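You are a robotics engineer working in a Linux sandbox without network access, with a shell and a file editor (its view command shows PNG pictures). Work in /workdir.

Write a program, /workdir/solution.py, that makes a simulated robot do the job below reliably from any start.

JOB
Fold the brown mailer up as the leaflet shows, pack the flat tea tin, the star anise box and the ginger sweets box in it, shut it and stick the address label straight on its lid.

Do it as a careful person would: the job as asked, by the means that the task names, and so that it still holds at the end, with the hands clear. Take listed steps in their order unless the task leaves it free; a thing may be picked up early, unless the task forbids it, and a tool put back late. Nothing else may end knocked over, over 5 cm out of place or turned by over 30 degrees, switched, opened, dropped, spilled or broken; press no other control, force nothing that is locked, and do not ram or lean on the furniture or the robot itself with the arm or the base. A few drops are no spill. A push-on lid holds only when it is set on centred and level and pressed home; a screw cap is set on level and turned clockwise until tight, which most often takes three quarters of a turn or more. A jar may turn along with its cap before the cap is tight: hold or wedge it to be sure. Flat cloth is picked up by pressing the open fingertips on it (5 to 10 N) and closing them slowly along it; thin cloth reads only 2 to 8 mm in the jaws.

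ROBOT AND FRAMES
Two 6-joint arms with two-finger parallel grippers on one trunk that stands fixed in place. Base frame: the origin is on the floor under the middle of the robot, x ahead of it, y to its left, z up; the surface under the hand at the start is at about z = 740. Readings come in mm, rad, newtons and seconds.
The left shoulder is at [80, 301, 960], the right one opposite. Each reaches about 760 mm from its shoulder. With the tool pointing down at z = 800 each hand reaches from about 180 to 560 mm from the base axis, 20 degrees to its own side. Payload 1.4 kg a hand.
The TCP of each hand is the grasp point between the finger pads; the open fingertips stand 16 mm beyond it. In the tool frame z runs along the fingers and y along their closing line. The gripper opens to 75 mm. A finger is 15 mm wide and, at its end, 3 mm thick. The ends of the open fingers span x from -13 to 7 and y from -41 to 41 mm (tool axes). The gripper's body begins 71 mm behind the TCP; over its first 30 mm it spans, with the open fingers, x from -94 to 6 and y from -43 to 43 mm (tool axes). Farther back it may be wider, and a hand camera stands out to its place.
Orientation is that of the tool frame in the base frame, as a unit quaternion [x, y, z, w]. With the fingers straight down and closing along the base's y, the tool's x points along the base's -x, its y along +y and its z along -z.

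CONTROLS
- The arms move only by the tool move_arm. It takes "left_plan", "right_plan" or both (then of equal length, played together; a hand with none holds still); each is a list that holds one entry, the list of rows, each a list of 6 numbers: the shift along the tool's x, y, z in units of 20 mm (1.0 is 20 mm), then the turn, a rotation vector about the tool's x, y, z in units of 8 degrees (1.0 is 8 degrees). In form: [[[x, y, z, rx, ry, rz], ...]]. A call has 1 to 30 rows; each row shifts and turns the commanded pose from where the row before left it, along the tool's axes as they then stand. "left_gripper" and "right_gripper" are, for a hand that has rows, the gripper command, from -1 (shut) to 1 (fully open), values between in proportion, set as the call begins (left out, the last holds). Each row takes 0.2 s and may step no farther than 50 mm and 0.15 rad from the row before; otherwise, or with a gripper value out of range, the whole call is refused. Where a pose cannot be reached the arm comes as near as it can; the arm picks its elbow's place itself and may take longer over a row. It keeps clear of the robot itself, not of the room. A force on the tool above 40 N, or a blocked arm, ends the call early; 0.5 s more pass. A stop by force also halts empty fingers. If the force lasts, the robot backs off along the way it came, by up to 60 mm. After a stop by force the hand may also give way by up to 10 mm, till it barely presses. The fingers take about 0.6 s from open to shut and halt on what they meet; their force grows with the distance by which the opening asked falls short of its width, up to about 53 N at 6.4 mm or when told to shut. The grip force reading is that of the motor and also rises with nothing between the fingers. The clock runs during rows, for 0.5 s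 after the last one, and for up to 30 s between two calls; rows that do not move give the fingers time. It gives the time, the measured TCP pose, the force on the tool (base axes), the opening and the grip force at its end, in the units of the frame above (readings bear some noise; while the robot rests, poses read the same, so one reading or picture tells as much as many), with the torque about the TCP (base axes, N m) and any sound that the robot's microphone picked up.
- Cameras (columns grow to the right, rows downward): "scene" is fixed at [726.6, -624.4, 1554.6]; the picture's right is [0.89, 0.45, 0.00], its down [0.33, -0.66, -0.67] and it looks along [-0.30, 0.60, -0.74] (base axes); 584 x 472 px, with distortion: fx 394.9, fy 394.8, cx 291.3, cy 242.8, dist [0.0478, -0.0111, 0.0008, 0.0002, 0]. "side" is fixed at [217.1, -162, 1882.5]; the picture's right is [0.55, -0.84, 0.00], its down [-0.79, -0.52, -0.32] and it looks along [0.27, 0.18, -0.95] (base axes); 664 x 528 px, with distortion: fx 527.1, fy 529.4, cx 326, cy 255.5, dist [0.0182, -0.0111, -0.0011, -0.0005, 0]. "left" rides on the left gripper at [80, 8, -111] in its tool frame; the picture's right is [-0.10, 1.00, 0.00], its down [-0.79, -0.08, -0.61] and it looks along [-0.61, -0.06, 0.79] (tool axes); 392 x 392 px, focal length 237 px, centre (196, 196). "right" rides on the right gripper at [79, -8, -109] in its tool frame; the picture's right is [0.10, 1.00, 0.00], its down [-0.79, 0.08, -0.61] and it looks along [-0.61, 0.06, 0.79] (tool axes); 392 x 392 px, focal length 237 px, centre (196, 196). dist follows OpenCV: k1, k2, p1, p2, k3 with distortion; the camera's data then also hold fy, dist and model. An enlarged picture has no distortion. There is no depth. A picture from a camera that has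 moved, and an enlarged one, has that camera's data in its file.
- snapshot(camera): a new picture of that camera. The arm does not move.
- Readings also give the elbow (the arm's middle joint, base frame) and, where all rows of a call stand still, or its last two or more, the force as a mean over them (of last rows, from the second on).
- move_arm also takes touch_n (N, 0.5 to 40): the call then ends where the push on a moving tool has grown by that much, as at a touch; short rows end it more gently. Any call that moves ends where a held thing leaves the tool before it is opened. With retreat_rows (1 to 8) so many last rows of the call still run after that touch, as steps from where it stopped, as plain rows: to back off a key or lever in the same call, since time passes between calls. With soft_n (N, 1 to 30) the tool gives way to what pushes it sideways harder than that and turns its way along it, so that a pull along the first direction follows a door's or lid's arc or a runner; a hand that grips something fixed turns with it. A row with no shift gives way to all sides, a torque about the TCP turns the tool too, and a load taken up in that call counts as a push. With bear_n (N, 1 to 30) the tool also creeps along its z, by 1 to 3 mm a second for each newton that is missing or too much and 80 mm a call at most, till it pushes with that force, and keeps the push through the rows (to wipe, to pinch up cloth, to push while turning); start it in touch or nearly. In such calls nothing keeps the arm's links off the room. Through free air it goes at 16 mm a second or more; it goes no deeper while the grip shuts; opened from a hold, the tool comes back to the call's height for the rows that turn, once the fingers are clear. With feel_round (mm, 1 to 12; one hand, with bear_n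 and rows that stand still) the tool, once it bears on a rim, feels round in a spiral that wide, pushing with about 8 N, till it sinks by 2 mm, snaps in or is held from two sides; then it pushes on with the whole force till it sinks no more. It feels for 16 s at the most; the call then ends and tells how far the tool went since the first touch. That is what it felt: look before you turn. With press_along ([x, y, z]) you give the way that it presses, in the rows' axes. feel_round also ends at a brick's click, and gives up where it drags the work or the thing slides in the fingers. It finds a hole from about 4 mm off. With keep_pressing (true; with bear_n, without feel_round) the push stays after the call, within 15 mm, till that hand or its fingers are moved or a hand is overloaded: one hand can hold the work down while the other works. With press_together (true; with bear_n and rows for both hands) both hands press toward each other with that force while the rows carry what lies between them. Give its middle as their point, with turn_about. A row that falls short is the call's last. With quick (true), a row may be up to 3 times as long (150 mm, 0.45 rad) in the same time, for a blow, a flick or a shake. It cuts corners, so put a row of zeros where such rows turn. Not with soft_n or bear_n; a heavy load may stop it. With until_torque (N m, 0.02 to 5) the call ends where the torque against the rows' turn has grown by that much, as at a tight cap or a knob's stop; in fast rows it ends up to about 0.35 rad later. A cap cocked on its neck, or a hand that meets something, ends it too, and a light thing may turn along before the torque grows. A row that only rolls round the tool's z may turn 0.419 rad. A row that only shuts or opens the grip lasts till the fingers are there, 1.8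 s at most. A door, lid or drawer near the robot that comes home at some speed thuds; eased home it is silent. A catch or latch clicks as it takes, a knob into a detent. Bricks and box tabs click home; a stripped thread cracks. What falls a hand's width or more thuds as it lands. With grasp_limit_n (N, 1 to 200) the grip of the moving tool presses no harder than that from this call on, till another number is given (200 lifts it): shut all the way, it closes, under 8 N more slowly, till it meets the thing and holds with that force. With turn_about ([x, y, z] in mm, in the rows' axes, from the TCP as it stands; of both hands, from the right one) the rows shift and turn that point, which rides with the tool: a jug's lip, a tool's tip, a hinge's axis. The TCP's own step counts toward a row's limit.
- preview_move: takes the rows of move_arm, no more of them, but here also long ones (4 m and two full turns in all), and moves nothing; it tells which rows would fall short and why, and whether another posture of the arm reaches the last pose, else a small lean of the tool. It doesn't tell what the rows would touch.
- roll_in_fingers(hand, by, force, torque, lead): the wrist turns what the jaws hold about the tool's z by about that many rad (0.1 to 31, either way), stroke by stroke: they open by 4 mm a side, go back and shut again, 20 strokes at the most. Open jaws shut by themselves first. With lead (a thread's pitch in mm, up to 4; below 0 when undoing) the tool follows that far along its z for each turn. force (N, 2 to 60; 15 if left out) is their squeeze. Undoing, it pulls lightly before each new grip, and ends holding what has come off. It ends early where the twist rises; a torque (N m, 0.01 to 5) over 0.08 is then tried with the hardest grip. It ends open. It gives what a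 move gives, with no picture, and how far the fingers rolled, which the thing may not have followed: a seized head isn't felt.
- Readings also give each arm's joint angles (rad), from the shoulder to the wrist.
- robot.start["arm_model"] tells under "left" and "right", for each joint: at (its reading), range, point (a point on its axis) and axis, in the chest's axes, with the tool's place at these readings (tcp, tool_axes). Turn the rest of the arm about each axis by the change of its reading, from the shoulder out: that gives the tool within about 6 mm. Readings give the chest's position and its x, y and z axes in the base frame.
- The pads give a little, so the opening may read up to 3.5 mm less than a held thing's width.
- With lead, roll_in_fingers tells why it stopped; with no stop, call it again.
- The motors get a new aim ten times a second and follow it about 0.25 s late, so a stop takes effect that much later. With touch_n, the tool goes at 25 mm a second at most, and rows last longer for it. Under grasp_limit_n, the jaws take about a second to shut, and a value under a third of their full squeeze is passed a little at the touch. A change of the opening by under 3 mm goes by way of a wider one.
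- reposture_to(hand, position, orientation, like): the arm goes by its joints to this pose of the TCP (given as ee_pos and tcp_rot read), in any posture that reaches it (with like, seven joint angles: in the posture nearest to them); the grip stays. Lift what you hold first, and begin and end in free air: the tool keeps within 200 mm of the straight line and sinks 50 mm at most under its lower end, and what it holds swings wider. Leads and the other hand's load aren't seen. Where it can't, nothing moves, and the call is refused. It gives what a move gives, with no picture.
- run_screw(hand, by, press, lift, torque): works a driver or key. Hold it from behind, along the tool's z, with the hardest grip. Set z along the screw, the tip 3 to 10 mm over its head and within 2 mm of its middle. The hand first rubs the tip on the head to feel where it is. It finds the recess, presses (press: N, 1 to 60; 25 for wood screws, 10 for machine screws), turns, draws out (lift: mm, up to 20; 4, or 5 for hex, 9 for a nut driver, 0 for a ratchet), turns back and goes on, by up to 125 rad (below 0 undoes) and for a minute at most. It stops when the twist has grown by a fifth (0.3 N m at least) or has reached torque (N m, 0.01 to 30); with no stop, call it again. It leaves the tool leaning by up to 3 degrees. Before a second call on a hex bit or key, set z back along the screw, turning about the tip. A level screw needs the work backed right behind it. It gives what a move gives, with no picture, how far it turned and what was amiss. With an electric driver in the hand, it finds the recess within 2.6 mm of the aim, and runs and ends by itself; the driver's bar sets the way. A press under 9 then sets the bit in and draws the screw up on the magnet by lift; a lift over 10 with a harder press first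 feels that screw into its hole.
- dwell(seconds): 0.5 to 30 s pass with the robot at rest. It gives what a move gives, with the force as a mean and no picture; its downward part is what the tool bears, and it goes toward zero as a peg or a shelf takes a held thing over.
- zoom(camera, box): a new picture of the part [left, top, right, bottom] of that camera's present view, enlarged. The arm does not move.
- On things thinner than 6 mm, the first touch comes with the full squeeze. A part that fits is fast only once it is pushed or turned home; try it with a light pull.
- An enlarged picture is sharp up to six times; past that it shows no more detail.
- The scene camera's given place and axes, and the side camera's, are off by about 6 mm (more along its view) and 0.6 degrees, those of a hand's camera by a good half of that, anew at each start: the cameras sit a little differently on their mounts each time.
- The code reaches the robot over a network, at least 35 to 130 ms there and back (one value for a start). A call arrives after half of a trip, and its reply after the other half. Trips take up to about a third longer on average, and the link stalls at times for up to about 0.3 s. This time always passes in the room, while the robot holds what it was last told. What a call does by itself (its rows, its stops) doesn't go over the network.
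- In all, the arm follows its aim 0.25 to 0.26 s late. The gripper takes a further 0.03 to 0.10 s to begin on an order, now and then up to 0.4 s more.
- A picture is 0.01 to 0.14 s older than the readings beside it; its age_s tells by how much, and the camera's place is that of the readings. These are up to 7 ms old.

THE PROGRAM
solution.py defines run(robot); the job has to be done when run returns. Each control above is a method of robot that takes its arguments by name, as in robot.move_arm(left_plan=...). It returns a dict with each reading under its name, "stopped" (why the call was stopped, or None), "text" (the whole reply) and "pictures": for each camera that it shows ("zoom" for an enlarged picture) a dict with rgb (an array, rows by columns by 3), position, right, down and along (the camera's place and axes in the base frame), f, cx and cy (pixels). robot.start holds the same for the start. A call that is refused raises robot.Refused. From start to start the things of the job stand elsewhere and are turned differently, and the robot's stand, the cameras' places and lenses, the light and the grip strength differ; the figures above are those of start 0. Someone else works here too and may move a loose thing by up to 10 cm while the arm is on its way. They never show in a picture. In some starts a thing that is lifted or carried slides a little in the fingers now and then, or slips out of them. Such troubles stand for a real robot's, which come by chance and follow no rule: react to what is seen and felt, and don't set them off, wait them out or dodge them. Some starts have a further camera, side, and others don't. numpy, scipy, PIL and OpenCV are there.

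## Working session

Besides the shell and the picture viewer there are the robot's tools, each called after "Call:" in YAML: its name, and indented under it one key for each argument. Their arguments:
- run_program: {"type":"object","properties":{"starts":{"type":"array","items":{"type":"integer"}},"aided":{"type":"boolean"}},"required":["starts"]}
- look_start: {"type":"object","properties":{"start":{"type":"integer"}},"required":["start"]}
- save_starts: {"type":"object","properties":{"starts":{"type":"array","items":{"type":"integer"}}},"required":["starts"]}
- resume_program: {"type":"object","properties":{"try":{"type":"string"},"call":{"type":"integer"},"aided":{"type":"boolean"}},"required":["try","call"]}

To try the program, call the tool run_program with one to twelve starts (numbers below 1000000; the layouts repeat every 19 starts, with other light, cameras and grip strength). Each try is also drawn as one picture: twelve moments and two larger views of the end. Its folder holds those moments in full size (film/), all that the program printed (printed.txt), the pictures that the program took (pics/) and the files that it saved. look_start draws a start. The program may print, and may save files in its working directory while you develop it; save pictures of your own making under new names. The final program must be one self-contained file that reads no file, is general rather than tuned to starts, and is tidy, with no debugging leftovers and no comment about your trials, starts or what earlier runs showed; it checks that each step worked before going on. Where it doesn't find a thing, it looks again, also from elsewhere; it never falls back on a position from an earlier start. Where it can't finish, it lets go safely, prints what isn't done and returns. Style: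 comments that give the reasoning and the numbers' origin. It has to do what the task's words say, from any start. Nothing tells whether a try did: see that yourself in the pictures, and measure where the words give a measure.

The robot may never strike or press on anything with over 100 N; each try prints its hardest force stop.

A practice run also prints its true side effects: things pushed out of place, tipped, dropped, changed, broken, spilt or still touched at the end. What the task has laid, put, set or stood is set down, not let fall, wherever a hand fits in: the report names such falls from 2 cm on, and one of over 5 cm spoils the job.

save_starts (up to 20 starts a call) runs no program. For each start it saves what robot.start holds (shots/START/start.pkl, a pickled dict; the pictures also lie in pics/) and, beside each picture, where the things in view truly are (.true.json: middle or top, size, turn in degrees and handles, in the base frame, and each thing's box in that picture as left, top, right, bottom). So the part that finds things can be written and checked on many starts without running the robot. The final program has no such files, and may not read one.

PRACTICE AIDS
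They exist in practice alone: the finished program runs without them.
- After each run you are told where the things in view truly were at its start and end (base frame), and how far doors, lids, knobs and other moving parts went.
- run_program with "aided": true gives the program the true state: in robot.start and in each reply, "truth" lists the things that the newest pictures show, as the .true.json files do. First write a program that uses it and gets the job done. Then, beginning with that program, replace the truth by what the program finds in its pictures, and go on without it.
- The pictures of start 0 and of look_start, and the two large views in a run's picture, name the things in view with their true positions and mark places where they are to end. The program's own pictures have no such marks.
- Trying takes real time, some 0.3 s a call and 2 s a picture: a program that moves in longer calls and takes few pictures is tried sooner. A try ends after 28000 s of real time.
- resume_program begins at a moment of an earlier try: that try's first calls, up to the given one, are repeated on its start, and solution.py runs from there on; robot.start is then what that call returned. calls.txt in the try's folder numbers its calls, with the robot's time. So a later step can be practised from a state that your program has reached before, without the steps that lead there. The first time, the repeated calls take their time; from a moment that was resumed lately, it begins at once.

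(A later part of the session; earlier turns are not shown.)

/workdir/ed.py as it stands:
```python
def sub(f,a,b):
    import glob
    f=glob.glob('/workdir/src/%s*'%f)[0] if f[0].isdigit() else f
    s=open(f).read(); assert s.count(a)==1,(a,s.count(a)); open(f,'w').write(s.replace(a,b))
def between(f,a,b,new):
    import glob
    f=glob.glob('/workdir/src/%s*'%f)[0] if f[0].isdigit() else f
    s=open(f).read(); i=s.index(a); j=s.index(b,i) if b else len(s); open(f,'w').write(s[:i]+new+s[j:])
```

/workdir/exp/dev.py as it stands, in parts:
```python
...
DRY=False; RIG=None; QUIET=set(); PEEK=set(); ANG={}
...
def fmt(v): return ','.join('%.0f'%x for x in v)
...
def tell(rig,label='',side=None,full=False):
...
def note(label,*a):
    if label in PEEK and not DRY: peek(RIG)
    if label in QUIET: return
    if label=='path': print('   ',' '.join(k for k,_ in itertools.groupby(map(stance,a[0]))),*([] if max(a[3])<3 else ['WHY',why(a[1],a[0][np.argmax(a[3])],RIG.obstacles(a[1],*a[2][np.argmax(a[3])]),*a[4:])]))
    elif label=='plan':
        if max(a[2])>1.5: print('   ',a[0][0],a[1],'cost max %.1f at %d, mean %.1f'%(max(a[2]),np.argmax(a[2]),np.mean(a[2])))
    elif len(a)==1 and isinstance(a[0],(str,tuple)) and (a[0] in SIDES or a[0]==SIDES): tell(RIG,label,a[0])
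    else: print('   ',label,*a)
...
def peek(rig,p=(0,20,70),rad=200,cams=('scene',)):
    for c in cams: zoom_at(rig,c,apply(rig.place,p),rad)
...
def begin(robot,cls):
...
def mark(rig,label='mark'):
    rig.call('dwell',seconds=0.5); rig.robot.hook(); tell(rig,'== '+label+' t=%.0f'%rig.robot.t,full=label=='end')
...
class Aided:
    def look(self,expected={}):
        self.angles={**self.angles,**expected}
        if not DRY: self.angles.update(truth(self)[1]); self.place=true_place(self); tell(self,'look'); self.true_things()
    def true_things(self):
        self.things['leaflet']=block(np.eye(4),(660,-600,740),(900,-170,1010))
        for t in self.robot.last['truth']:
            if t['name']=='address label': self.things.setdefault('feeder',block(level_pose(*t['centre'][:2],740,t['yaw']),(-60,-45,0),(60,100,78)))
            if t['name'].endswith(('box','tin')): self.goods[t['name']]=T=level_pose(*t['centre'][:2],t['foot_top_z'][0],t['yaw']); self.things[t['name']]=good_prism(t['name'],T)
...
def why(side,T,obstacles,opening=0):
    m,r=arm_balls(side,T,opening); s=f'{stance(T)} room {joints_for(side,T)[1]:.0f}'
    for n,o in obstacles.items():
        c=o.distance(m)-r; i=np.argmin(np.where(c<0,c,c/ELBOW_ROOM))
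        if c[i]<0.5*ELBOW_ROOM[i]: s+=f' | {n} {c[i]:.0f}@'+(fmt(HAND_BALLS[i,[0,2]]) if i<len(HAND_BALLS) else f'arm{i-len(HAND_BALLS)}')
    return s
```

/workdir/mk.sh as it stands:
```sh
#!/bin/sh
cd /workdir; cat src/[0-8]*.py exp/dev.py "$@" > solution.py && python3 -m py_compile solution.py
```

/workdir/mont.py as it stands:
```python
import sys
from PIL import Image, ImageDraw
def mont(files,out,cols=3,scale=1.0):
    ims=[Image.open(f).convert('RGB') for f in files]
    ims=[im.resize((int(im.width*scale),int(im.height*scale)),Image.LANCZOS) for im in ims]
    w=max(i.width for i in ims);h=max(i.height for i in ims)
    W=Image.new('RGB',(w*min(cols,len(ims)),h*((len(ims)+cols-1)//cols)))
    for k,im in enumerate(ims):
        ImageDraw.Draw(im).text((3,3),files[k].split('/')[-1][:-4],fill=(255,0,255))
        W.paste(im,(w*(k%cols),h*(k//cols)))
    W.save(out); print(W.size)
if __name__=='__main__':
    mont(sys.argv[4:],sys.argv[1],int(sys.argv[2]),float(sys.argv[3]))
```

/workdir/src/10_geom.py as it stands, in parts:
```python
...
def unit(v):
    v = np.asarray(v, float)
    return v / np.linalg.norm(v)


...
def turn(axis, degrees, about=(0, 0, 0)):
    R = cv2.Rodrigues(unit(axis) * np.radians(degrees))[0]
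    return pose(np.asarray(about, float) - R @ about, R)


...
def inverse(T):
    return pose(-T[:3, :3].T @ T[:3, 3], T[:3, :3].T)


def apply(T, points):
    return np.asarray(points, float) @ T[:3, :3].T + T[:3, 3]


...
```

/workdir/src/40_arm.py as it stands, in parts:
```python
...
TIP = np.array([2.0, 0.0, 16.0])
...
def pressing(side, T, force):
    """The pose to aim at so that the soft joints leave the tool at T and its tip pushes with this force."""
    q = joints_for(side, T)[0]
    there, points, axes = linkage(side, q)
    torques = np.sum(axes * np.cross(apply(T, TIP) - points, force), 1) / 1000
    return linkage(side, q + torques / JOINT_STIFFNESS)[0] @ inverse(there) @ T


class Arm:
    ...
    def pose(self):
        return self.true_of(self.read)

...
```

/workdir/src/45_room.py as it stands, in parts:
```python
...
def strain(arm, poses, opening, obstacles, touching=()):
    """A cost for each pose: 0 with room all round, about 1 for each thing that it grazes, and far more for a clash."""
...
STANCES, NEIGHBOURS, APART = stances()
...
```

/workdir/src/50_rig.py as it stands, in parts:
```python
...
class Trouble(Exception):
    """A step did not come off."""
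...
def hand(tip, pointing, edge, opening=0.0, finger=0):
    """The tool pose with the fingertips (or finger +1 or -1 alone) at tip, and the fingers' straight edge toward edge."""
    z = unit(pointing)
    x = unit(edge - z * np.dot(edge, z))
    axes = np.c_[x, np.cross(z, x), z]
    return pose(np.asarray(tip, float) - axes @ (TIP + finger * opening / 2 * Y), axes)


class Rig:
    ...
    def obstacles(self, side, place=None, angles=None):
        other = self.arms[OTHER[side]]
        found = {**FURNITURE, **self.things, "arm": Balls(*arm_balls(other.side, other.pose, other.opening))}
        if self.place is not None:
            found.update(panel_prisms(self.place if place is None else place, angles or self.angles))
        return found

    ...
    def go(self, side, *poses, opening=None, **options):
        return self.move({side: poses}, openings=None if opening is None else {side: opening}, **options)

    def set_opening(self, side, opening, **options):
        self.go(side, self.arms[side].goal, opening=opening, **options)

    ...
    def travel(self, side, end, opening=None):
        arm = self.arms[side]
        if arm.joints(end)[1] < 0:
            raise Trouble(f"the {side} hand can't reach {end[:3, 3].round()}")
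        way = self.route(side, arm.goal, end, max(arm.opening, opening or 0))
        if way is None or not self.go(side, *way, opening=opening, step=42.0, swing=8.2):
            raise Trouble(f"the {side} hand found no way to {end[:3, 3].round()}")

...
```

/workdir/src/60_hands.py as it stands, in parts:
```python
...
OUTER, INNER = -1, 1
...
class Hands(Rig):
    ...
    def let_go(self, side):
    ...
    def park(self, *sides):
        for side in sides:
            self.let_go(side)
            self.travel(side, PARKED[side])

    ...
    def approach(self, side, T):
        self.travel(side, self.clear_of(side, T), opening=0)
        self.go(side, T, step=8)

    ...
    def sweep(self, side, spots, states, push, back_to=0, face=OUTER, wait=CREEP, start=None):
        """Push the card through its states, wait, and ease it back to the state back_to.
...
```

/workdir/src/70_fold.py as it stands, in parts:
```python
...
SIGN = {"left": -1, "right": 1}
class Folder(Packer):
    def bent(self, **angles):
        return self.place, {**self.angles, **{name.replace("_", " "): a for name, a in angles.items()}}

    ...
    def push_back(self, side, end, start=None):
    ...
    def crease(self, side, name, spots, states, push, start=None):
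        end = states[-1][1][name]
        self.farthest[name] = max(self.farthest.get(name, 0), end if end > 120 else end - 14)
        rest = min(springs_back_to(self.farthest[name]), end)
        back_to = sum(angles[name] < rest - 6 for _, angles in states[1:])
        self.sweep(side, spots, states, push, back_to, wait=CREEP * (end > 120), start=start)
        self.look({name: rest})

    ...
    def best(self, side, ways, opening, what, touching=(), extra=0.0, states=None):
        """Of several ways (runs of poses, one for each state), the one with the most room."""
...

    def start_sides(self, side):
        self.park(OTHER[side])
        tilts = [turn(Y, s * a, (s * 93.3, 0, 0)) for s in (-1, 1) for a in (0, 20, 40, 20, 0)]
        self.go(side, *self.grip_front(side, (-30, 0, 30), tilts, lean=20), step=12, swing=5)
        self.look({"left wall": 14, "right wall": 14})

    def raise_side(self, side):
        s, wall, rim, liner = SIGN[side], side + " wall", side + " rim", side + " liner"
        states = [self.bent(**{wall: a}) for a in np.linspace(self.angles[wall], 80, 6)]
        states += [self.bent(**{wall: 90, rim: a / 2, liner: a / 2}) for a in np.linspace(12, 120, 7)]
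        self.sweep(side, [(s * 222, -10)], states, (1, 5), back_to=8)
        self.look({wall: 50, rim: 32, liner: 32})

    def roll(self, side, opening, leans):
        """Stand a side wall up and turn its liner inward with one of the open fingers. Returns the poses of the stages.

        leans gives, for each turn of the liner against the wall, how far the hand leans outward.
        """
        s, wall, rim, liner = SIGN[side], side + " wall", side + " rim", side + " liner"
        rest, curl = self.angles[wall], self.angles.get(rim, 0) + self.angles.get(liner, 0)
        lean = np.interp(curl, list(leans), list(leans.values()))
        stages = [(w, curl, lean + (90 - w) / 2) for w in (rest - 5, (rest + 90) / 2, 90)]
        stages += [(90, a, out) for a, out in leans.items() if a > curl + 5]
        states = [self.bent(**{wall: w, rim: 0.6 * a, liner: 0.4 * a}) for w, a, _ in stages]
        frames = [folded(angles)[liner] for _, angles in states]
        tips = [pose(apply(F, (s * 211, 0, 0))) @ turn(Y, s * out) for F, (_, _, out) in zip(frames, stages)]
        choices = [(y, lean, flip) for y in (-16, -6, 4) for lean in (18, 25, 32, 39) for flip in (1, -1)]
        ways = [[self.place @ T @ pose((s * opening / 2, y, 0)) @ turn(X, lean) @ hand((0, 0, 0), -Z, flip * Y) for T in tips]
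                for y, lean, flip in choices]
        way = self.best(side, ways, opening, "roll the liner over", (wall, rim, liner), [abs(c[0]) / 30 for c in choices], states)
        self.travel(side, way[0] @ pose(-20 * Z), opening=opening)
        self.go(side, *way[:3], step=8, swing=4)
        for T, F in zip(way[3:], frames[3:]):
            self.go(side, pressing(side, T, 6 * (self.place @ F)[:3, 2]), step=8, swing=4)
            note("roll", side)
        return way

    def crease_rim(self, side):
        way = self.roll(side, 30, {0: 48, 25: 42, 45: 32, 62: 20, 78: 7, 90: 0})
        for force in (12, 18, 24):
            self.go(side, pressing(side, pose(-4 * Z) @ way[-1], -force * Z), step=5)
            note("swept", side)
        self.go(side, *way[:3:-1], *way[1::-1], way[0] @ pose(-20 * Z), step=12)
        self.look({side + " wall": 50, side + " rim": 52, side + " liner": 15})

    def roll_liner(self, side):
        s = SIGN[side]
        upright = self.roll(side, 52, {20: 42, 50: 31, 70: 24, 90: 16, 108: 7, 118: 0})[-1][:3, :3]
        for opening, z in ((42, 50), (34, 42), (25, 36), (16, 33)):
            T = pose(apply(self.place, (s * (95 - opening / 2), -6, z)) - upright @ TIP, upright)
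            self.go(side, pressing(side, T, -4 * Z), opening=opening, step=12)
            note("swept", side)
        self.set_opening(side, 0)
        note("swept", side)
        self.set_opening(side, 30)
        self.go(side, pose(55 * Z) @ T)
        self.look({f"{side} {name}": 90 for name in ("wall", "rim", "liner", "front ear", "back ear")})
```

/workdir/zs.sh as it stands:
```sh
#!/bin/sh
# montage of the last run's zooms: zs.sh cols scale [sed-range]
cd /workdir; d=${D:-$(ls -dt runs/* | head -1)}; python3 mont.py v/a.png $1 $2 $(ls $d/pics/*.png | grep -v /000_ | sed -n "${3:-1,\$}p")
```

```bash
cd /workdir && python3 - <<'E'
from ed import *
sub('70','    def start_sides','''    def grip_ears(self, side):
        """Pinch both ears of one side and draw them down to the floor, which stands the front and the back upright."""
        self.let_go(side)
        ways = [[self.place @ pose((SIGN[side] * 90, 17, z)) @ turn(X, lean) @ hand((0, 0, 0), -Z, -Y) for z in (85, 21)]
                for lean in (38, 45)]
        above, T = self.best(side, ways, 30, "hold the ears", (side + " front ear", side + " back ear"))
        self.travel(side, above, opening=30)
        for _ in range(2):
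            self.go(side, T, opening=30, step=12)
            self.set_opening(side, 0, grasp_limit_n=12)
            self.go(side, pressing(side, pose(-9 * Z) @ T, -7 * Z), step=4)
            note("drawn", side)
        self.set_opening(side, 0, grasp_limit_n=200)
        self.holding[side] = None
        self.look({"front": 91, "back": 91})

    def start_sides''')
sub('70','''        for _ in range(2):
            self.go(side, T, opening=30''','''        for _ in range(1):
            self.go(side, T, opening=30''')
E
cat > exp/a.py <<'E'
class J(Aided,Folder): pass
def run(robot):
    rig=begin(robot,J); rig.true_things(); QUIET.update(['under','path'])
    rig.grip_ears('right'); peek(rig); mark(rig,'ears held')
    rig.roll_liner('left'); peek(rig)
    mark(rig,'end')
E
./mk.sh exp/a.py && python3 dry.py 28:5 259
```

```text
dry ok: 23 calls, 27 s, cpu 0
```

Call:
resume_program:
  try: "runs/028_start5"
  call: 259
  aided: true

```text
start 5: the program ran to its end; ended at 730 s after 23 calls; force stops 0; side effects: parcel right front ear is still touched; parcel right back ear is still touched; picture: runs/030_start5/film.png
truly, at the start (base frame, mm): brown mailer middle [351.0, 77.0, 741.0], turned -101.0 degrees; flat tea tin middle [357.0, 367.0, 748.0], turned 117.0 degrees; brown mailer inside top [355.0, 76.0, 743.0], turned -101.0 degrees; star anise box middle [500.0, 462.0, 748.0], turned 99.0 degrees; ginger sweets box middle [573.0, 297.0, 748.0], turned -51.0 degrees; address label middle [387.0, -320.0, 815.0], turned -79.0 degrees; brown mailer right front ear middle [238.0, -20.0, 741.0], turned to -0.0 degrees (shut 90.0, open 0.0); brown mailer left inner wall middle [390.0, 276.0, 741.0], turned to 0.0 degrees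 (shut 90.0, open 0.0); brown mailer right outer wall middle [327.0, -49.0, 741.0], turned to -0.0 degrees (shut 90.0, open 0.0); brown mailer right wall top middle [319.0, -86.0, 741.0], turned to 0.0 degrees (shut 90.0, open 0.0); brown mailer left wall top middle [383.0, 239.0, 741.0], turned to 0.0 degrees (shut 90.0, open 0.0); brown mailer front wall middle [259.0, 94.0, 741.0], turned to 0.0 degrees (shut 90.0, open 0.0); brown mailer right inner wall middle [312.0, -123.0, 741.0], turned to 0.0 degrees (shut 90.0, open 0.0); brown mailer left outer wall middle [375.0, 202.0, 741.0], turned to -0.0 degrees (shut 90.0, open 0.0); brown mailer left front ear middle [283.0, 208.0, 741.0], turned to -0.0 degrees (shut 90.0, open 0.0); brown mailer right back ear middle [419.0, -55.0, 741.0], turned to 0.0 degrees (shut 90.0, open 0.0)
truly, at the end (base frame, mm): brown mailer middle [419.0, 33.0, 742.0], turned -100.0 degrees; flat tea tin middle [357.0, 367.0, 748.0], turned 117.0 degrees; star anise box middle [577.0, 493.0, 748.0], turned 95.0 degrees; ginger sweets box middle [418.0, 561.0, 748.0], turned -54.0 degrees; address label middle [387.0, -320.0, 815.0], turned -79.0 degrees; brown mailer right back ear middle [436.0, -63.0, 775.0], turned to 85.9 degrees (shut 90.0, open 0.0); brown mailer right outer wall middle [398.0, -92.0, 750.0], turned to 13.5 degrees (shut 90.0, open 0.0); brown mailer right front ear middle [368.0, -52.0, 777.0], turned to 84.1 degrees (shut 90.0, open 0.0); brown mailer left inner wall middle [434.0, 121.0, 816.0], turned to 62.4 degrees (shut 90.0, open 0.0); brown mailer left front ear middle [399.0, 129.0, 778.0], turned to 86.9 degrees (shut 90.0, open 0.0); brown mailer left wall top middle [440.0, 155.0, 807.0], turned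 to 44.8 degrees (shut 90.0, open 0.0); brown mailer right wall top middle [391.0, -128.0, 758.0], turned to 0.9 degrees (shut 90.0, open 0.0); brown mailer left outer wall middle [437.0, 141.0, 773.0], turned to 63.0 degrees (shut 90.0, open 0.0); brown mailer left lid wing middle [485.0, 131.0, 868.0], turned to 8.8 degrees (shut 90.0, open 0.0); brown mailer left back ear middle [466.0, 117.0, 775.0], turned to 87.7 degrees (shut 90.0, open 0.0); brown mailer right inner wall middle [385.0, -164.0, 768.0], turned to 0.4 degrees (shut 90.0, open 0.0)
truly, parts that move: brown mailer right front ear turns from 90 (shut) to 0 (open) degrees: -0 at the start, -0 to 89.3 on the way, 84.1 at the end; brown mailer left inner wall turns from 90 (shut) to 0 (open) degrees: 0 at the start, 0 to 94.2 on the way, 62.4 at the end; brown mailer right outer wall turns from 90 (shut) to 0 (open) degrees: -0 at the start, -0 to 13.7 on the way, 13.5 at the end; brown mailer right wall top turns from 90 (shut) to 0 (open) degrees: 0 at the start, 0 to 1 on the way, 0.9 at the end; brown mailer left wall top turns from 90 (shut) to 0 (open) degrees: 0 at the start, 0 to 69.8 on the way, 44.8 at the end; brown mailer front wall turns from 90 (shut) to 0 (open) degrees: 0 at the start, 0 to 89.9 on the way, 84 at the end; brown mailer right inner wall turns from 90 (shut) to 0 (open) degrees: 0 at the start, 0 to 0.4 on the way, 0.4 at the end; brown mailer left outer wall turns from 90 (shut) to 0 (open) degrees: -0 at the start, -0 to 90.4 on the way, 63 at the end
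#265 drawn: box 407,31,741 y-95 back=90 front=83 Lwall=49 RBear=90 RFear=89 |r tip 91,14,9 err -4,7,5 F -2,-1,9 op 2.8
#266 look:
#268 == ears held t=710:
#271 roll: box 409,30,741 y-96 LBear=90 LFear=90 Lliner=39 Lrim=41 Lwall=90 Lwing=4 |l tip -69,-12,78 err 8,16,19 F -4,-9,22 op 51.7
#272 roll: box 413,30,741 y-98 Lliner=43 Lrim=48 RBear=88 RFear=87 |l tip -71,-4,73 err 12,23,24 F -1,-8,20 op 51.8
#273 roll: box 414,30,741 y-98 LBear=89 LFear=87 Lliner=54 Lrim=60 Lwall=78 Lwing=7 |l tip -84,-3,68 err 3,24,21 F -2,-5,17 op 52.1
#274 swept: box 417,29,741 y-100 Lliner=60 Lrim=56 Lwall=79 RFear=86 |l tip -86,4,64 err -9,17,19 F -3,-12,25 op 42.7
#275 swept: box 422,26,741 y-102 Lrim=57 Lwall=80 RBear=87 RFear=84 |l tip -88,13,63 err -7,26,26 F -3,-11,29 op 34.4
#276 swept: box 426,25,741 y-104 Lliner=62 Lwall=82 |l tip -89,20,63 err -5,33,32 F -3,-14,32 op 26.2
#277 swept: box 426,24,741 y-104 LFear=89 Lliner=77 Lrim=49 Lwall=84 |l tip -90,27,64 err -1,40,36 F -2,-9,27 op 17.8
#278 swept: LFear=88 Lliner=88 Lrim=32 Lwall=79 Lwing=11 RFear=83 |l tip -59,25,61 err 31,37,33 F 3,-2,13
#280 look: box 419,33,742 y-100 LBear=88 Lliner=62 Lrim=45 Lwall=63 Lwing=9 lid=7 RFear=84
#282 == end t=730: box 419,33,742 y-100 back=90 flap=-1 front=84 LBear=88 LFear=87 Lliner=62 Lrim=45 Lwall=63 Lwing=9 lid=7 RBear=86 RFear=84 Rwall=14
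```

```bash
cd /workdir && ./zs.sh 3 0.9 '1p;2p;5'
```

```text
(1050, 427)
```

View /workdir/v/a.png

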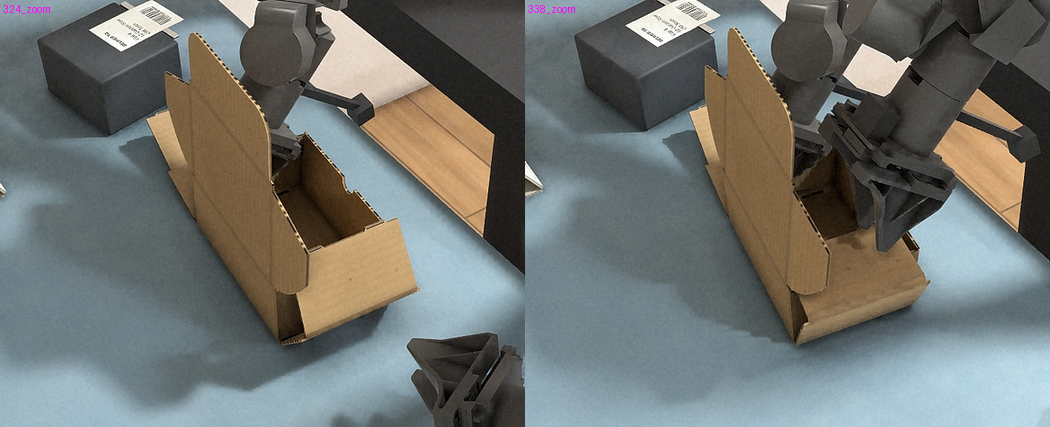

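```bash
cd /workdir && python3 - <<'E'
from ed import *
sub('70','self.roll(side, 52, {20: 42, 50: 31, 70: 24, 90: 16, 108: 7, 118: 0})','self.roll(side, 60, {20: 42, 50: 33, 70: 28, 90: 22, 108: 12, 122: 0})')
sub('70','for opening, z in ((42, 50), (34, 42), (25, 36), (16, 33))','for opening, z in ((43, 50), (34, 42), (25, 36), (16, 32))')
sub('70','(SIGN[side] * 90, 17, z)','(SIGN[side] * 90, 32, z)')
sub('70','(85, 21)','(88, 28)')
sub('70','for lean in (38, 45)','for lean in (38, 45, 50)')
between('70','        states = [self.bent(**{wall: a}) for a in np.linspace(self.angles[wall], 80','    def roll(','''        states = [self.bent(**{wall: a}) for a in np.linspace(self.angles[wall], 92, 7)]
        self.crease(side, wall, [(s * 222, -10)], states, (1.5, 2.2))

''')
sub('70','for force in (12, 18, 24)','for force in (10, 16)')
E
cat > exp/a.py <<'E'
class J(Aided,Folder): pass
def run(robot):
    rig=begin(robot,J); rig.true_things(); QUIET.update(['under','path'])
    rig.raise_side('left'); mark(rig,'raised')
    rig.crease_rim('left'); mark(rig,'curled')
    rig.push_back('left',94); mark(rig,'erect')
    rig.grip_ears('right'); peek(rig); mark(rig,'ears held')
    rig.roll_liner('left'); peek(rig)
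    mark(rig,'end')
E
./mk.sh exp/a.py && python3 dry.py 29:5 206
```

```text
    r hold the ears cost max 2.5 at 0, mean 1.9
dry ok: 44 calls, 79 s, cpu 5
```

Call:
resume_program:
  try: "runs/029_start5"
  call: 206
  aided: true

```text
start 5: the program ran to its end; ended at 684 s after 45 calls; force stops 0; side effects: parcel right front ear is still touched; parcel right back ear is still touched; parcel left inner is still touched; picture: runs/031_start5/film.png
truly, at the start (base frame, mm): brown mailer middle [351.0, 77.0, 741.0], turned -101.0 degrees; flat tea tin middle [357.0, 367.0, 748.0], turned 117.0 degrees; brown mailer inside top [355.0, 76.0, 743.0], turned -101.0 degrees; star anise box middle [500.0, 462.0, 748.0], turned 99.0 degrees; ginger sweets box middle [573.0, 297.0, 748.0], turned -51.0 degrees; address label middle [387.0, -320.0, 815.0], turned -79.0 degrees; brown mailer right front ear middle [238.0, -20.0, 741.0], turned to -0.0 degrees (shut 90.0, open 0.0); brown mailer left inner wall middle [390.0, 276.0, 741.0], turned to 0.0 degrees (shut 90.0, open 0.0); brown mailer right outer wall middle [327.0, -49.0, 741.0], turned to -0.0 degrees (shut 90.0, open 0.0); brown mailer right wall top middle [319.0, -86.0, 741.0], turned to 0.0 degrees (shut 90.0, open 0.0); brown mailer left wall top middle [383.0, 239.0, 741.0], turned to 0.0 degrees (shut 90.0, open 0.0); brown mailer front wall middle [259.0, 94.0, 741.0], turned to 0.0 degrees (shut 90.0, open 0.0); brown mailer right inner wall middle [312.0, -123.0, 741.0], turned to 0.0 degrees (shut 90.0, open 0.0); brown mailer left outer wall middle [375.0, 202.0, 741.0], turned to -0.0 degrees (shut 90.0, open 0.0); brown mailer left front ear middle [283.0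, 208.0, 741.0], turned to -0.0 degrees (shut 90.0, open 0.0); brown mailer right back ear middle [419.0, -55.0, 741.0], turned to 0.0 degrees (shut 90.0, open 0.0)
truly, at the end (base frame, mm): brown mailer middle [419.0, 29.0, 742.0], turned -94.0 degrees; flat tea tin middle [357.0, 367.0, 748.0], turned 117.0 degrees; brown mailer inside top [423.0, 29.0, 743.0], turned -94.0 degrees; star anise box middle [577.0, 493.0, 748.0], turned 95.0 degrees; ginger sweets box middle [418.0, 561.0, 748.0], turned -54.0 degrees; address label middle [387.0, -320.0, 815.0], turned -79.0 degrees; brown mailer right back ear middle [446.0, -62.0, 775.0], turned to 92.1 degrees (shut 90.0, open 0.0); brown mailer left inner wall middle [425.0, 113.0, 818.0], turned to 43.7 degrees (shut 90.0, open 0.0); brown mailer left wall top middle [427.0, 148.0, 808.0], turned to 57.6 degrees (shut 90.0, open 0.0); brown mailer right outer wall middle [411.0, -98.0, 749.0], turned to 13.2 degrees (shut 90.0, open 0.0); brown mailer right front ear middle [378.0, -58.0, 776.0], turned to 91.1 degrees (shut 90.0, open 0.0); brown mailer left front ear middle [390.0, 122.0, 777.0], turned to 88.5 degrees (shut 90.0, open 0.0); brown mailer left outer wall middle [426.0, 136.0, 773.0], turned to 66.1 degrees (shut 90.0, open 0.0); brown mailer left lid wing middle [481.0, 133.0, 868.0], turned to -0.1 degrees (shut 90.0, open 0.0); brown mailer right wall top middle [408.0, -135.0, 758.0], turned to 1.1 degrees (shut 90.0, open 0.0); brown mailer left back ear middle [458.0, 117.0, 775.0], turned to 87.8 degrees (shut 90.0, open 0.0)
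truly, parts that move: brown mailer right front ear turns from 90 (shut) to 0 (open) degrees: -0 at the start, -16.7 to 149.8 on the way, 91.1 at the end; brown mailer left inner wall turns from 90 (shut) to 0 (open) degrees: 0 at the start, -0.1 to 84.7 on the way, 43.7 at the end; brown mailer right outer wall turns from 90 (shut) to 0 (open) degrees: -0 at the start, -0 to 31.5 on the way, 13.2 at the end; brown mailer right wall top turns from 90 (shut) to 0 (open) degrees: 0 at the start, -0.1 to 1.2 on the way, 1.1 at the end; brown mailer left wall top turns from 90 (shut) to 0 (open) degrees: 0 at the start, 0 to 98.8 on the way, 57.6 at the end; brown mailer front wall turns from 90 (shut) to 0 (open) degrees: 0 at the start, 0 to 143.9 on the way, 85.9 at the end; brown mailer right inner wall turns from 90 (shut) to 0 (open) degrees: 0 at the start, 0 to 0.1 on the way, 0.1 at the end; brown mailer left outer wall turns from 90 (shut) to 0 (open) degrees: -0 at the start, -0 to 90.4 on the way, 66.1 at the end
#209 swept: box 415,30,742 y-95 LBear=89 LFear=89 Lliner=5 Lrim=6 Lwall=88 |l tip -88,-11,130 err 0,-1,-2 F -2,4,-0
#210 look: LBear=84 Lliner=1 Lrim=1 Lwall=40
#211 == raised t=611:
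#214 roll: LBear=92 Lliner=13 Lrim=17 Lwall=90 |l tip -84,2,103 err -3,3,-4 F -3,-1,-0 op 30.0
#215 roll: box 414,30,741 y-95 LBear=94 Lrim=36 |l tip -72,2,96 err -2,3,-1 F -2,5,-1 op 30.0
#216 roll: LBear=97 Lrim=51 |l tip -66,2,89 err -1,3,1 F -2,4,0 op 30.0
#217 roll: LBear=100 Lliner=18 Lrim=61 |l tip -63,2,82 err -0,3,3 F -3,-3,3 op 30.0
#218 roll: Lliner=32 Lrim=58 |l tip -62,2,76 err 1,3,5 F -3,-4,6 op 30.0
#219 swept: Lliner=33 |l tip -63,2,75 err 2,7,10 F 1,-2,18 op 30.0
#220 swept: |l tip -63,2,74 err 3,11,13 F 0,-0,23 op 30.0
#221 look: box 415,30,741 y-95 LBear=84 Lliner=15 Lrim=30 Lwall=50
#222 == curled t=632:
#225 swept: box 414,30,744 y-95 tilt3 back=91 flap=-3 front=92 LFear=88 Lwing=-8 lid=8 |l tip -61,34,196 err 1,3,-1 F -3,9,1
#226 look: box 414,30,742 y-95 back=84 flap=-1 front=90 Lwing=-0 lid=6
#227 == erect t=647:
#233 drawn: box 418,31,742 y-94 back=89 front=86 RBear=91 RFear=90 |r tip 89,35,22 err -7,13,14 F 3,-4,11 op 2.7
#234 look:
#236 == ears held t=662:
#239 roll: box 417,30,742 y-93 LBear=90 LFear=90 Lliner=24 Lrim=53 Lwall=90 RFear=91 |l tip -75,-12,73 err 2,4,4 F -2,-1,3 op 59.9
#240 roll: Lliner=30 Lrim=70 |l tip -74,-13,59 err 6,4,4 F -1,1,2 op 59.9
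#241 roll: Lliner=31 Lrim=88 Lwall=87 |l tip -80,-13,49 err 7,4,4 F 1,3,1 op 60.1
#242 roll: Lliner=43 Lrim=86 |l tip -83,-12,48 err 10,5,4 F 0,-2,2 op 60.1
#243 swept: box 418,30,742 y-93 Lliner=44 Lwall=90 |l tip -73,-11,46 err 3,2,1 F 0,-0,3 op 43.3
#244 swept: box 418,29,741 y-93 Lliner=46 Lrim=99 RBear=92 |l tip -78,-10,39 err 3,3,3 F -1,-4,5 op 33.3
#245 swept: Lliner=59 |l tip -82,-9,35 err 3,4,4 F -1,-4,5 op 24.8
#246 swept: Lliner=73 Lrim=90 |l tip -84,-9,34 err 6,4,7 F 1,-4,15 op 20.0
#247 swept: box 418,28,741 y-93 Lliner=85 Lrim=82 |l tip -84,-8,34 err 5,5,7 F -5,-9,14 op 17.4
#249 look: box 419,29,742 y-94 LBear=88 LFear=88 Lliner=44 Lrim=58 Lwall=66
#251 == end t=684: box 419,29,742 y-94 back=90 flap=-1 front=86 LBear=88 LFear=88 Lliner=44 Lrim=58 Lwall=66 lid=5 RBear=92 RFear=91 Rrim=1 Rwall=13
```

```bash
cd /workdir && cat > exp/a.py <<'E'
class J(Aided,Folder): pass
def run(robot):
    rig=begin(robot,J); h='left'; T=rig.arms[h].pose; out=-rig.place[:3,0]
    for op,dz in((20,2),(16,4),(12,6),(0,7)):
        rig.go(h,pose(dz*Z+out*(25-max(op,9))/2)@T,opening=op); tell(rig,'op %d'%op,h)
    T=rig.arms[h].pose
    rig.set_opening(h,12); tell(rig,'loose',h)
    for dz in(4,8,12): rig.go(h,pressing(h,pose(-dz*Z)@T,-6*Z)); tell(rig,'down',h)
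    rig.set_opening(h,0); tell(rig,'shut',h)
    rig.set_opening(h,40); mark(rig,'end')
E
./mk.sh exp/a.py
```

```text
(no output)
```

Call:
resume_program:
  try: "runs/031_start5"
  call: 245
  aided: true

```text
start 5: the program ran to its end; ended at 691 s after 11 calls; force stops 0; side effects: parcel right front ear is still touched; parcel right back ear is still touched; parcel left inner is still touched; picture: runs/032_start5/film.png
truly, at the start (base frame, mm): brown mailer middle [351.0, 77.0, 741.0], turned -101.0 degrees; flat tea tin middle [357.0, 367.0, 748.0], turned 117.0 degrees; brown mailer inside top [355.0, 76.0, 743.0], turned -101.0 degrees; star anise box middle [500.0, 462.0, 748.0], turned 99.0 degrees; ginger sweets box middle [573.0, 297.0, 748.0], turned -51.0 degrees; address label middle [387.0, -320.0, 815.0], turned -79.0 degrees; brown mailer right front ear middle [238.0, -20.0, 741.0], turned to -0.0 degrees (shut 90.0, open 0.0); brown mailer left inner wall middle [390.0, 276.0, 741.0], turned to 0.0 degrees (shut 90.0, open 0.0); brown mailer right outer wall middle [327.0, -49.0, 741.0], turned to -0.0 degrees (shut 90.0, open 0.0); brown mailer right wall top middle [319.0, -86.0, 741.0], turned to 0.0 degrees (shut 90.0, open 0.0); brown mailer left wall top middle [383.0, 239.0, 741.0], turned to 0.0 degrees (shut 90.0, open 0.0); brown mailer front wall middle [259.0, 94.0, 741.0], turned to 0.0 degrees (shut 90.0, open 0.0); brown mailer right inner wall middle [312.0, -123.0, 741.0], turned to 0.0 degrees (shut 90.0, open 0.0); brown mailer left outer wall middle [375.0, 202.0, 741.0], turned to -0.0 degrees (shut 90.0, open 0.0); brown mailer left front ear middle [283.0, 208.0, 741.0], turned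 to -0.0 degrees (shut 90.0, open 0.0); brown mailer right back ear middle [419.0, -55.0, 741.0], turned to 0.0 degrees (shut 90.0, open 0.0)
truly, at the end (base frame, mm): brown mailer middle [419.0, 32.0, 741.0], turned -94.0 degrees; flat tea tin middle [357.0, 367.0, 748.0], turned 117.0 degrees; star anise box middle [577.0, 493.0, 748.0], turned 95.0 degrees; ginger sweets box middle [418.0, 561.0, 748.0], turned -54.0 degrees; address label middle [387.0, -320.0, 815.0], turned -79.0 degrees; brown mailer left front ear middle [391.0, 124.0, 777.0], turned to 89.4 degrees (shut 90.0, open 0.0); brown mailer right back ear middle [446.0, -60.0, 775.0], turned to 90.9 degrees (shut 90.0, open 0.0); brown mailer left outer wall middle [426.0, 126.0, 776.0], turned to 88.8 degrees (shut 90.0, open 0.0); brown mailer left inner wall middle [425.0, 110.0, 781.0], turned to 93.4 degrees (shut 90.0, open 0.0); brown mailer left wall top middle [426.0, 123.0, 812.0], turned to 69.8 degrees (shut 90.0, open 0.0); brown mailer right outer wall middle [410.0, -95.0, 749.0], turned to 13.1 degrees (shut 90.0, open 0.0); brown mailer right front ear middle [378.0, -55.0, 776.0], turned to 89.7 degrees (shut 90.0, open 0.0); brown mailer left back ear middle [459.0, 119.0, 775.0], turned to 89.5 degrees (shut 90.0, open 0.0); brown mailer right wall top middle [407.0, -132.0, 758.0], turned to 1.1 degrees (shut 90.0, open 0.0); brown mailer front wall middle [358.0, 36.0, 776.0], turned to 85.8 degrees (shut 90.0, open 0.0); brown mailer back wall middle [478.0, 28.0, 776.0], turned to 89.6 degrees (shut 90.0, open 0.0)
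truly, parts that move: brown mailer right front ear turns from 90 (shut) to 0 (open) degrees: -0 at the start, -0 to 92.7 on the way, 89.7 at the end; brown mailer left inner wall turns from 90 (shut) to 0 (open) degrees: 0 at the start, -0.1 to 110.9 on the way, 93.4 at the end; brown mailer right outer wall turns from 90 (shut) to 0 (open) degrees: -0 at the start, -0 to 13.5 on the way, 13.1 at the end; brown mailer right wall top turns from 90 (shut) to 0 (open) degrees: 0 at the start, 0 to 1.2 on the way, 1.1 at the end; brown mailer left wall top turns from 90 (shut) to 0 (open) degrees: 0 at the start, 0 to 98.8 on the way, 69.8 at the end; brown mailer front wall turns from 90 (shut) to 0 (open) degrees: 0 at the start, 0 to 92.3 on the way, 85.8 at the end; brown mailer right inner wall turns from 90 (shut) to 0 (open) degrees: 0 at the start, 0 to 0.1 on the way, 0.1 at the end; brown mailer left outer wall turns from 90 (shut) to 0 (open) degrees: -0 at the start, -0 to 90.4 on the way, 88.8 at the end
  #246 stopped in row 1 (left hand): the held thing left the tool; the commanded pose is now the measured one
#246 op 20: box 418,28,742 y-93 Lliner=76 Lrim=89 Lwall=89 RFear=93 |l tip -82,-10,37 err 0,0,0 F -0,-0,-1 op 20.0
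#247 op 16: Lliner=84 Lrim=83 |l tip -84,-9,39 err 2,1,-0 F 1,0,-2 op 17.2
#248 op 12: box 418,28,743 y-93 tilt1 Lliner=96 Lrim=75 |l tip -86,-9,40 err 2,1,-1 F 1,2,-2 op 13.9
#249 op 0: box 418,32,743 y-93 tilt1 Lliner=110 Lrim=70 RFear=92 |l tip -90,-10,41 err -1,-0,-0 F -0,-1,-2 op 8.5
#250 loose: box 419,32,743 y-94 tilt1 RFear=90 |l tip -90,-10,41 err -1,-1,-0 F 1,1,-2 op 11.5
#251 down: box 419,32,742 y-94 Lliner=109 RBear=91 |l tip -93,-17,32 err 1,3,2 F 0,-2,2 op 11.6
#252 down: |l tip -92,-17,28 err 1,3,2 F -0,-0,3 op 11.6
#253 down: |l tip -92,-18,24 err 2,2,2 F 0,-0,2 op 11.6
#254 shut: Lliner=111 |l tip -93,-17,24 err 1,2,2 F 0,2,3 op 8.4
#256 == end t=691: box 419,32,741 y-94 back=90 flap=-1 front=86 LBear=90 LFear=89 Lliner=93 Lrim=70 Lwall=89 lid=5 RBear=91 RFear=90 Rrim=1 Rwall=13
```

```bash
cd /workdir && cat > exp/a.py <<'E'
class J(Aided,Folder): pass
def run(robot):
    rig=begin(robot,J); h='left'; rig.look({'left wall':90,'left rim':75,'left liner':105})
    rig.set_opening(h,0,grasp_limit_n=12); tell(rig,'light',h)
    rig.let_go('right'); tell(rig,'let go',h)
    P=pose(apply(rig.place,(-88,24,76))-STANCES@TIP,STANCES)
    c=strain(rig.arms['right'],P,0,rig.obstacles('right'),['left rim','left wall','left liner','left back ear'])+4*(1+(STANCES@unit((.36,0,1)))[:,2])
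    T=P[c.argmin()]; print(c.min(),why('right',T,rig.obstacles('right')))
    rig.approach('right',pose(8*Z)@T); peek(rig,(-60,0,70),130)
    for f in (5,12,20,28,36):
        ok=rig.go('right',pressing('right',pose(-3*Z)@T,-f*Z),step=5,swing=3); tell(rig,'press %d'%f,'right')
        if not ok: break
    peek(rig,(-60,0,70),130)
    rig.go('right',T,pose(15*Z)@T); tell(rig,'off')
    rig.set_opening(h,50); mark(rig,'end')
E
./mk.sh exp/a.py; python3 dry.py 32:5 249
```

```text
5.8574754283749115 42/10/-120 room 15 | arm 1@1,-16 | front 10@20,-111 | lid 7@-80,-54 | left rim -2@4,14 | left liner -1@4,14
dry ok: 15 calls, 21 s, cpu 1
```

```bash
cd /workdir && sed -i 's/(-88,24,76)/(-88,34,76)/; s/+4\*(1+/+12*(1+/' exp/a.py && sed -i "s/print(c.min(),/print(c.min(),stance(rig.arms[h].pose),/" exp/a.py && ./mk.sh exp/a.py; python3 dry.py 32:5 249
```

```text
14.153483847522693 -4/52/180 42/10/-135 room 18 | arm 4@-8,-80 | front -2@40,-111 | lid 1@-80,-54 | left rim -2@4,14 | left liner -1@4,14
dry ok: 15 calls, 21 s, cpu 1
```

```bash
cd /workdir && cat > exp/a.py <<'E'
class J(Aided,Folder): pass
def tab(rig,l,h='left'):
    if DRY: return
    a=np.radians(np.cumsum([ANG['left wall']-90,ANG['left rim'],ANG['left liner']])); L=np.array([69.2,6.6,70.2]); A=rig.arms[h]; B=inverse(rig.place)
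    print(f"#{rig.robot.n} {l}: w{ANG['left wall']:.1f} r{ANG['left rim']:.1f} l{ANG['left liner']:.1f} u{L@np.sin(a):.1f} z{1.4+L@np.cos(a):.1f} op{A.opening} tip {fmt(apply(B@A.pose,TIP))} F {fmt(B[:3,:3]@A.force)}")
def run(robot):
    rig=begin(robot,J); h='left'; T=rig.arms[h].pose
    for n in (8,15,25,34):
        rig.set_opening(h,16); tab(rig,'open'); rig.go(h,T); rig.set_opening(h,0,grasp_limit_n=n); tab(rig,'pinch %d'%n)
        for f,dz in ((.5,3),(1,6),(1,12)):
            ok=rig.go(h,pressing(h,pose(-dz*Z)@T,-f*n*Z),step=4); tab(rig,'down')
            if not ok: break
        rig.go(h,rig.arms[h].pose)
    rig.set_opening(h,50); mark(rig,'end')
E
./mk.sh exp/a.py
```

```text
(no output)
```

Call:
resume_program:
  try: "runs/032_start5"
  call: 249
  aided: true

```text
start 5: the program ran to its end; ended at 721 s after 30 calls; force stops 2, the hardest at 46 N; side effects: parcel right front ear is still touched; parcel right back ear is still touched; parcel front is still touched; picture: runs/033_start5/film.png
truly, at the start (base frame, mm): brown mailer middle [351.0, 77.0, 741.0], turned -101.0 degrees; flat tea tin middle [357.0, 367.0, 748.0], turned 117.0 degrees; brown mailer inside top [355.0, 76.0, 743.0], turned -101.0 degrees; star anise box middle [500.0, 462.0, 748.0], turned 99.0 degrees; ginger sweets box middle [573.0, 297.0, 748.0], turned -51.0 degrees; address label middle [387.0, -320.0, 815.0], turned -79.0 degrees; brown mailer right front ear middle [238.0, -20.0, 741.0], turned to -0.0 degrees (shut 90.0, open 0.0); brown mailer left inner wall middle [390.0, 276.0, 741.0], turned to 0.0 degrees (shut 90.0, open 0.0); brown mailer right outer wall middle [327.0, -49.0, 741.0], turned to -0.0 degrees (shut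 90.0, open 0.0); brown mailer right wall top middle [319.0, -86.0, 741.0], turned to 0.0 degrees (shut 90.0, open 0.0); brown mailer left wall top middle [383.0, 239.0, 741.0], turned to 0.0 degrees (shut 90.0, open 0.0); brown mailer front wall middle [259.0, 94.0, 741.0], turned to 0.0 degrees (shut 90.0, open 0.0); brown mailer right inner wall middle [312.0, -123.0, 741.0], turned to 0.0 degrees (shut 90.0, open 0.0); brown mailer left outer wall middle [375.0, 202.0, 741.0], turned to -0.0 degrees (shut 90.0, open 0.0); brown mailer left front ear middle [283.0, 208.0, 741.0], turned to -0.0 degrees (shut 90.0, open 0.0); brown mailer right back ear middle [419.0, -55.0, 741.0], turned to 0.0 degrees (shut 90.0, open 0.0)
truly, at the end (base frame, mm): brown mailer middle [421.0, 28.0, 742.0], turned -94.0 degrees; flat tea tin middle [357.0, 367.0, 748.0], turned 117.0 degrees; brown mailer inside top [425.0, 28.0, 743.0], turned -94.0 degrees; star anise box middle [577.0, 493.0, 748.0], turned 95.0 degrees; ginger sweets box middle [418.0, 561.0, 748.0], turned -54.0 degrees; address label middle [387.0, -320.0, 815.0], turned -79.0 degrees; brown mailer left front ear middle [390.0, 120.0, 777.0], turned to 89.5 degrees (shut 90.0, open 0.0); brown mailer right back ear middle [448.0, -62.0, 776.0], turned to 92.2 degrees (shut 90.0, open 0.0); brown mailer left outer wall middle [426.0, 122.0, 777.0], turned to 89.6 degrees (shut 90.0, open 0.0); brown mailer left inner wall middle [426.0, 114.0, 778.0], turned to 98.2 degrees (shut 90.0, open 0.0); brown mailer left wall top middle [426.0, 118.0, 812.0], turned to 81.2 degrees (shut 90.0, open 0.0); brown mailer right outer wall middle [413.0, -99.0, 750.0], turned to 13.1 degrees (shut 90.0, open 0.0);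 brown mailer right front ear middle [379.0, -59.0, 777.0], turned to 91.2 degrees (shut 90.0, open 0.0); brown mailer right wall top middle [411.0, -135.0, 758.0], turned to 1.0 degrees (shut 90.0, open 0.0); brown mailer back wall middle [480.0, 25.0, 777.0], turned to 89.5 degrees (shut 90.0, open 0.0); brown mailer right lid wing middle [469.0, -83.0, 869.0], turned to 0.1 degrees (shut 90.0, open 0.0)
truly, parts that move: brown mailer right front ear turns from 90 (shut) to 0 (open) degrees: -0 at the start, -0 to 92.7 on the way, 91.2 at the end; brown mailer left inner wall turns from 90 (shut) to 0 (open) degrees: 0 at the start, 0 to 110.1 on the way, 98.2 at the end; brown mailer right outer wall turns from 90 (shut) to 0 (open) degrees: -0 at the start, -0 to 13.3 on the way, 13.1 at the end; brown mailer right wall top turns from 90 (shut) to 0 (open) degrees: 0 at the start, 0 to 1.1 on the way, 1 at the end; brown mailer left wall top turns from 90 (shut) to 0 (open) degrees: 0 at the start, 0 to 98.8 on the way, 81.2 at the end; brown mailer front wall turns from 90 (shut) to 0 (open) degrees: 0 at the start, 0 to 85.9 on the way, 85.8 at the end; brown mailer right inner wall turns from 90 (shut) to 0 (open) degrees: 0 at the start, 0 to 0 on the way, 0 at the end; brown mailer left outer wall turns from 90 (shut) to 0 (open) degrees: -0 at the start, -0 to 90.3 on the way, 89.6 at the end
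#250 open: w89.9 r69.4 l109.3 u7.8 z2.8 op15.5 tip -90,-10,41 F 1,2,-2
#252 pinch 8: w90.0 r69.9 l110.1 u6.2 z2.7 op9.2 tip -91,-10,41 F -2,-2,1
#253 down: w89.9 r73.5 l106.7 u6.1 z2.3 op9.2 tip -91,-11,38 F -1,-1,7
  #254 heard: click, click
#254 down: w90.0 r80.4 l99.9 u6.1 z1.5 op9.4 tip -91,-10,35 F -2,-5,9
#255 down: w90.1 r80.4 l99.9 u6.1 z1.5 op9.5 tip -91,-9,30 F -0,-1,12
#257 open: w89.7 r80.2 l99.1 u7.4 z1.6 op16.2 tip -91,-8,31 F -1,-1,0
#259 pinch 15: w89.9 r80.5 l99.8 u6.1 z1.5 op9.0 tip -91,-9,41 F -1,0,1
#260 down: w89.9 r80.5 l99.8 u6.1 z1.5 op9.0 tip -91,-10,39 F -0,-3,14
#261 down: w90.3 r80.5 l99.8 u6.1 z1.5 op9.1 tip -92,-11,37 F -0,-8,26
#262 down: w90.3 r80.6 l99.8 u6.0 z1.4 op9.4 tip -93,-11,31 F -1,-13,29
#264 open: w89.7 r80.4 l98.9 u7.4 z1.5 op16.0 tip -92,-10,32 F -0,0,2
#266 pinch 25: w89.9 r80.6 l99.7 u6.1 z1.5 op9.0 tip -90,-10,41 F 0,2,-0
#267 down: w90.1 r80.6 l99.7 u6.1 z1.5 op9.0 tip -91,-11,38 F -3,-9,20
#268 down: w90.2 r80.6 l99.7 u6.1 z1.5 op9.0 tip -93,-15,32 F -2,-8,28
  #269 stopped in row 2 (left hand): the force on the tool passed its limit at 42 N
#269 down: w90.2 r80.8 l99.5 u6.1 z1.4 op9.0 tip -91,-7,38 F -1,-2,12
#271 open: w89.7 r80.6 l98.7 u7.4 z1.5 op16.0 tip -94,-13,33 F 1,-0,3
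#273 pinch 34: w89.7 r81.0 l99.4 u6.0 z1.5 op9.0 tip -93,-17,34 F 2,2,-0
#274 down: w90.0 r81.0 l99.4 u6.0 z1.4 op8.8 tip -94,-21,29 F 0,-5,20
#275 down: w90.2 r81.0 l99.3 u6.2 z1.4 op8.8 tip -96,-26,22 F -2,-7,34
  #276 stopped in row 2 (left hand): the force on the tool passed its limit at 46 N
#276 down: w90.2 r81.4 l99.0 u6.0 z1.4 op9.0 tip -93,-15,30 F -1,-2,12
#279 == end t=721: box 421,28,742 y-94 back=90 flap=-1 front=86 LBear=90 LFear=90 Lliner=98 Lrim=81 Lwall=90 lid=5 RBear=92 RFear=91 Rrim=1 Rwall=13
```

```bash
cd /workdir && python3 - <<'E'
from ed import *
between('70','        for opening, z in ((43, 50)',None,'''
        def astride(opening, z):
            return pose(apply(self.place, (s * (95 - opening / 2), -6, z)) - upright @ TIP, upright)

        for opening, z in ((43, 50), (34, 42), (25, 36)):
            self.go(side, pressing(side, astride(opening, z), -4 * Z), opening=opening, step=12)
            note("roll", side)
        self.heard = ""
        for squeeze in (10, 15, 20, 25, 25):
            for opening, z in ((20, 37), (16, 40), (12, 42), (0, 44)):
                self.go(side, astride(max(opening, 9), z), opening=opening, grasp_limit_n=25)
            note("roll", side)
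            self.set_opening(side, 16)
            self.set_opening(side, 0, grasp_limit_n=squeeze)
            self.go(side, pressing(side, astride(9, 34), -squeeze * Z), step=3)
            note("wiped", side)
            if self.heard.count("click") >= 2:
                break
            self.go(side, astride(22, 36), opening=24)
        else:
            raise Trouble(f"the {side} liner's tabs did not click into their slots")
        self.go(side, astride(9, 34), opening=24, grasp_limit_n=200)
        self.holding[side] = None
        self.look({f"{side} {name}": 90 for name in ("wall", "rim", "liner", "front ear", "back ear")})

    def flare_wing(self, side):
        wing = side + " wing"
        states = [self.bent()] + [self.bent(**{wing: a, "lid": self.angles["lid"] - 5}) for a in (-10, -20, -30)]
        self.sweep(side, [(SIGN[side] * 134, 185)], states, (2, 4), face=INNER, wait=0)
        self.look({wing: -8})
''')
sub('70','self.set_opening(side, 0, grasp_limit_n=12)','self.set_opening(side, 0, grasp_limit_n=15)')
E
cat > exp/a.py <<'E'
class J(Aided,Folder): pass
def run(robot):
    rig=begin(robot,J); rig.look(); QUIET.update(['under','path'])
    rig.set_opening('left',0,grasp_limit_n=200); rig.holding['left']=None
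    rig.let_go('right'); rig.look()
    rig.flare_wing('right'); mark(rig,'flared')
    rig.raise_side('right'); mark(rig,'raised')
    rig.roll_liner('right'); mark(rig,'rolled'); rig.park('left','right'); peek(rig); peek(rig,cams=[c for c in rig.fixed if c=='side'])
    mark(rig,'end')
E
./mk.sh exp/a.py && python3 dry.py 33:5 257
```

```text
    r fold the right liner cost max 14.7 at 0, mean 2.7Traceback (most recent call last):
  File "/workdir/dry.py", line 31, in <module>
    t0=time.time(); m=Mock(); run(m); print('dry ok: %d calls, %.0f s, cpu %.0f'%(m.n-n,m.t-t,time.time()-t0))
                              ~~~^^^
  File "<string>", line 1256, in run
  File "<string>", line 1055, in raise_side
  File "<string>", line 995, in crease
  File "<string>", line 822, in sweep
  File "<string>", line 806, in stroke
  File "<string>", line 754, in checked
Trouble: the right hand has no room to fold the right liner
```

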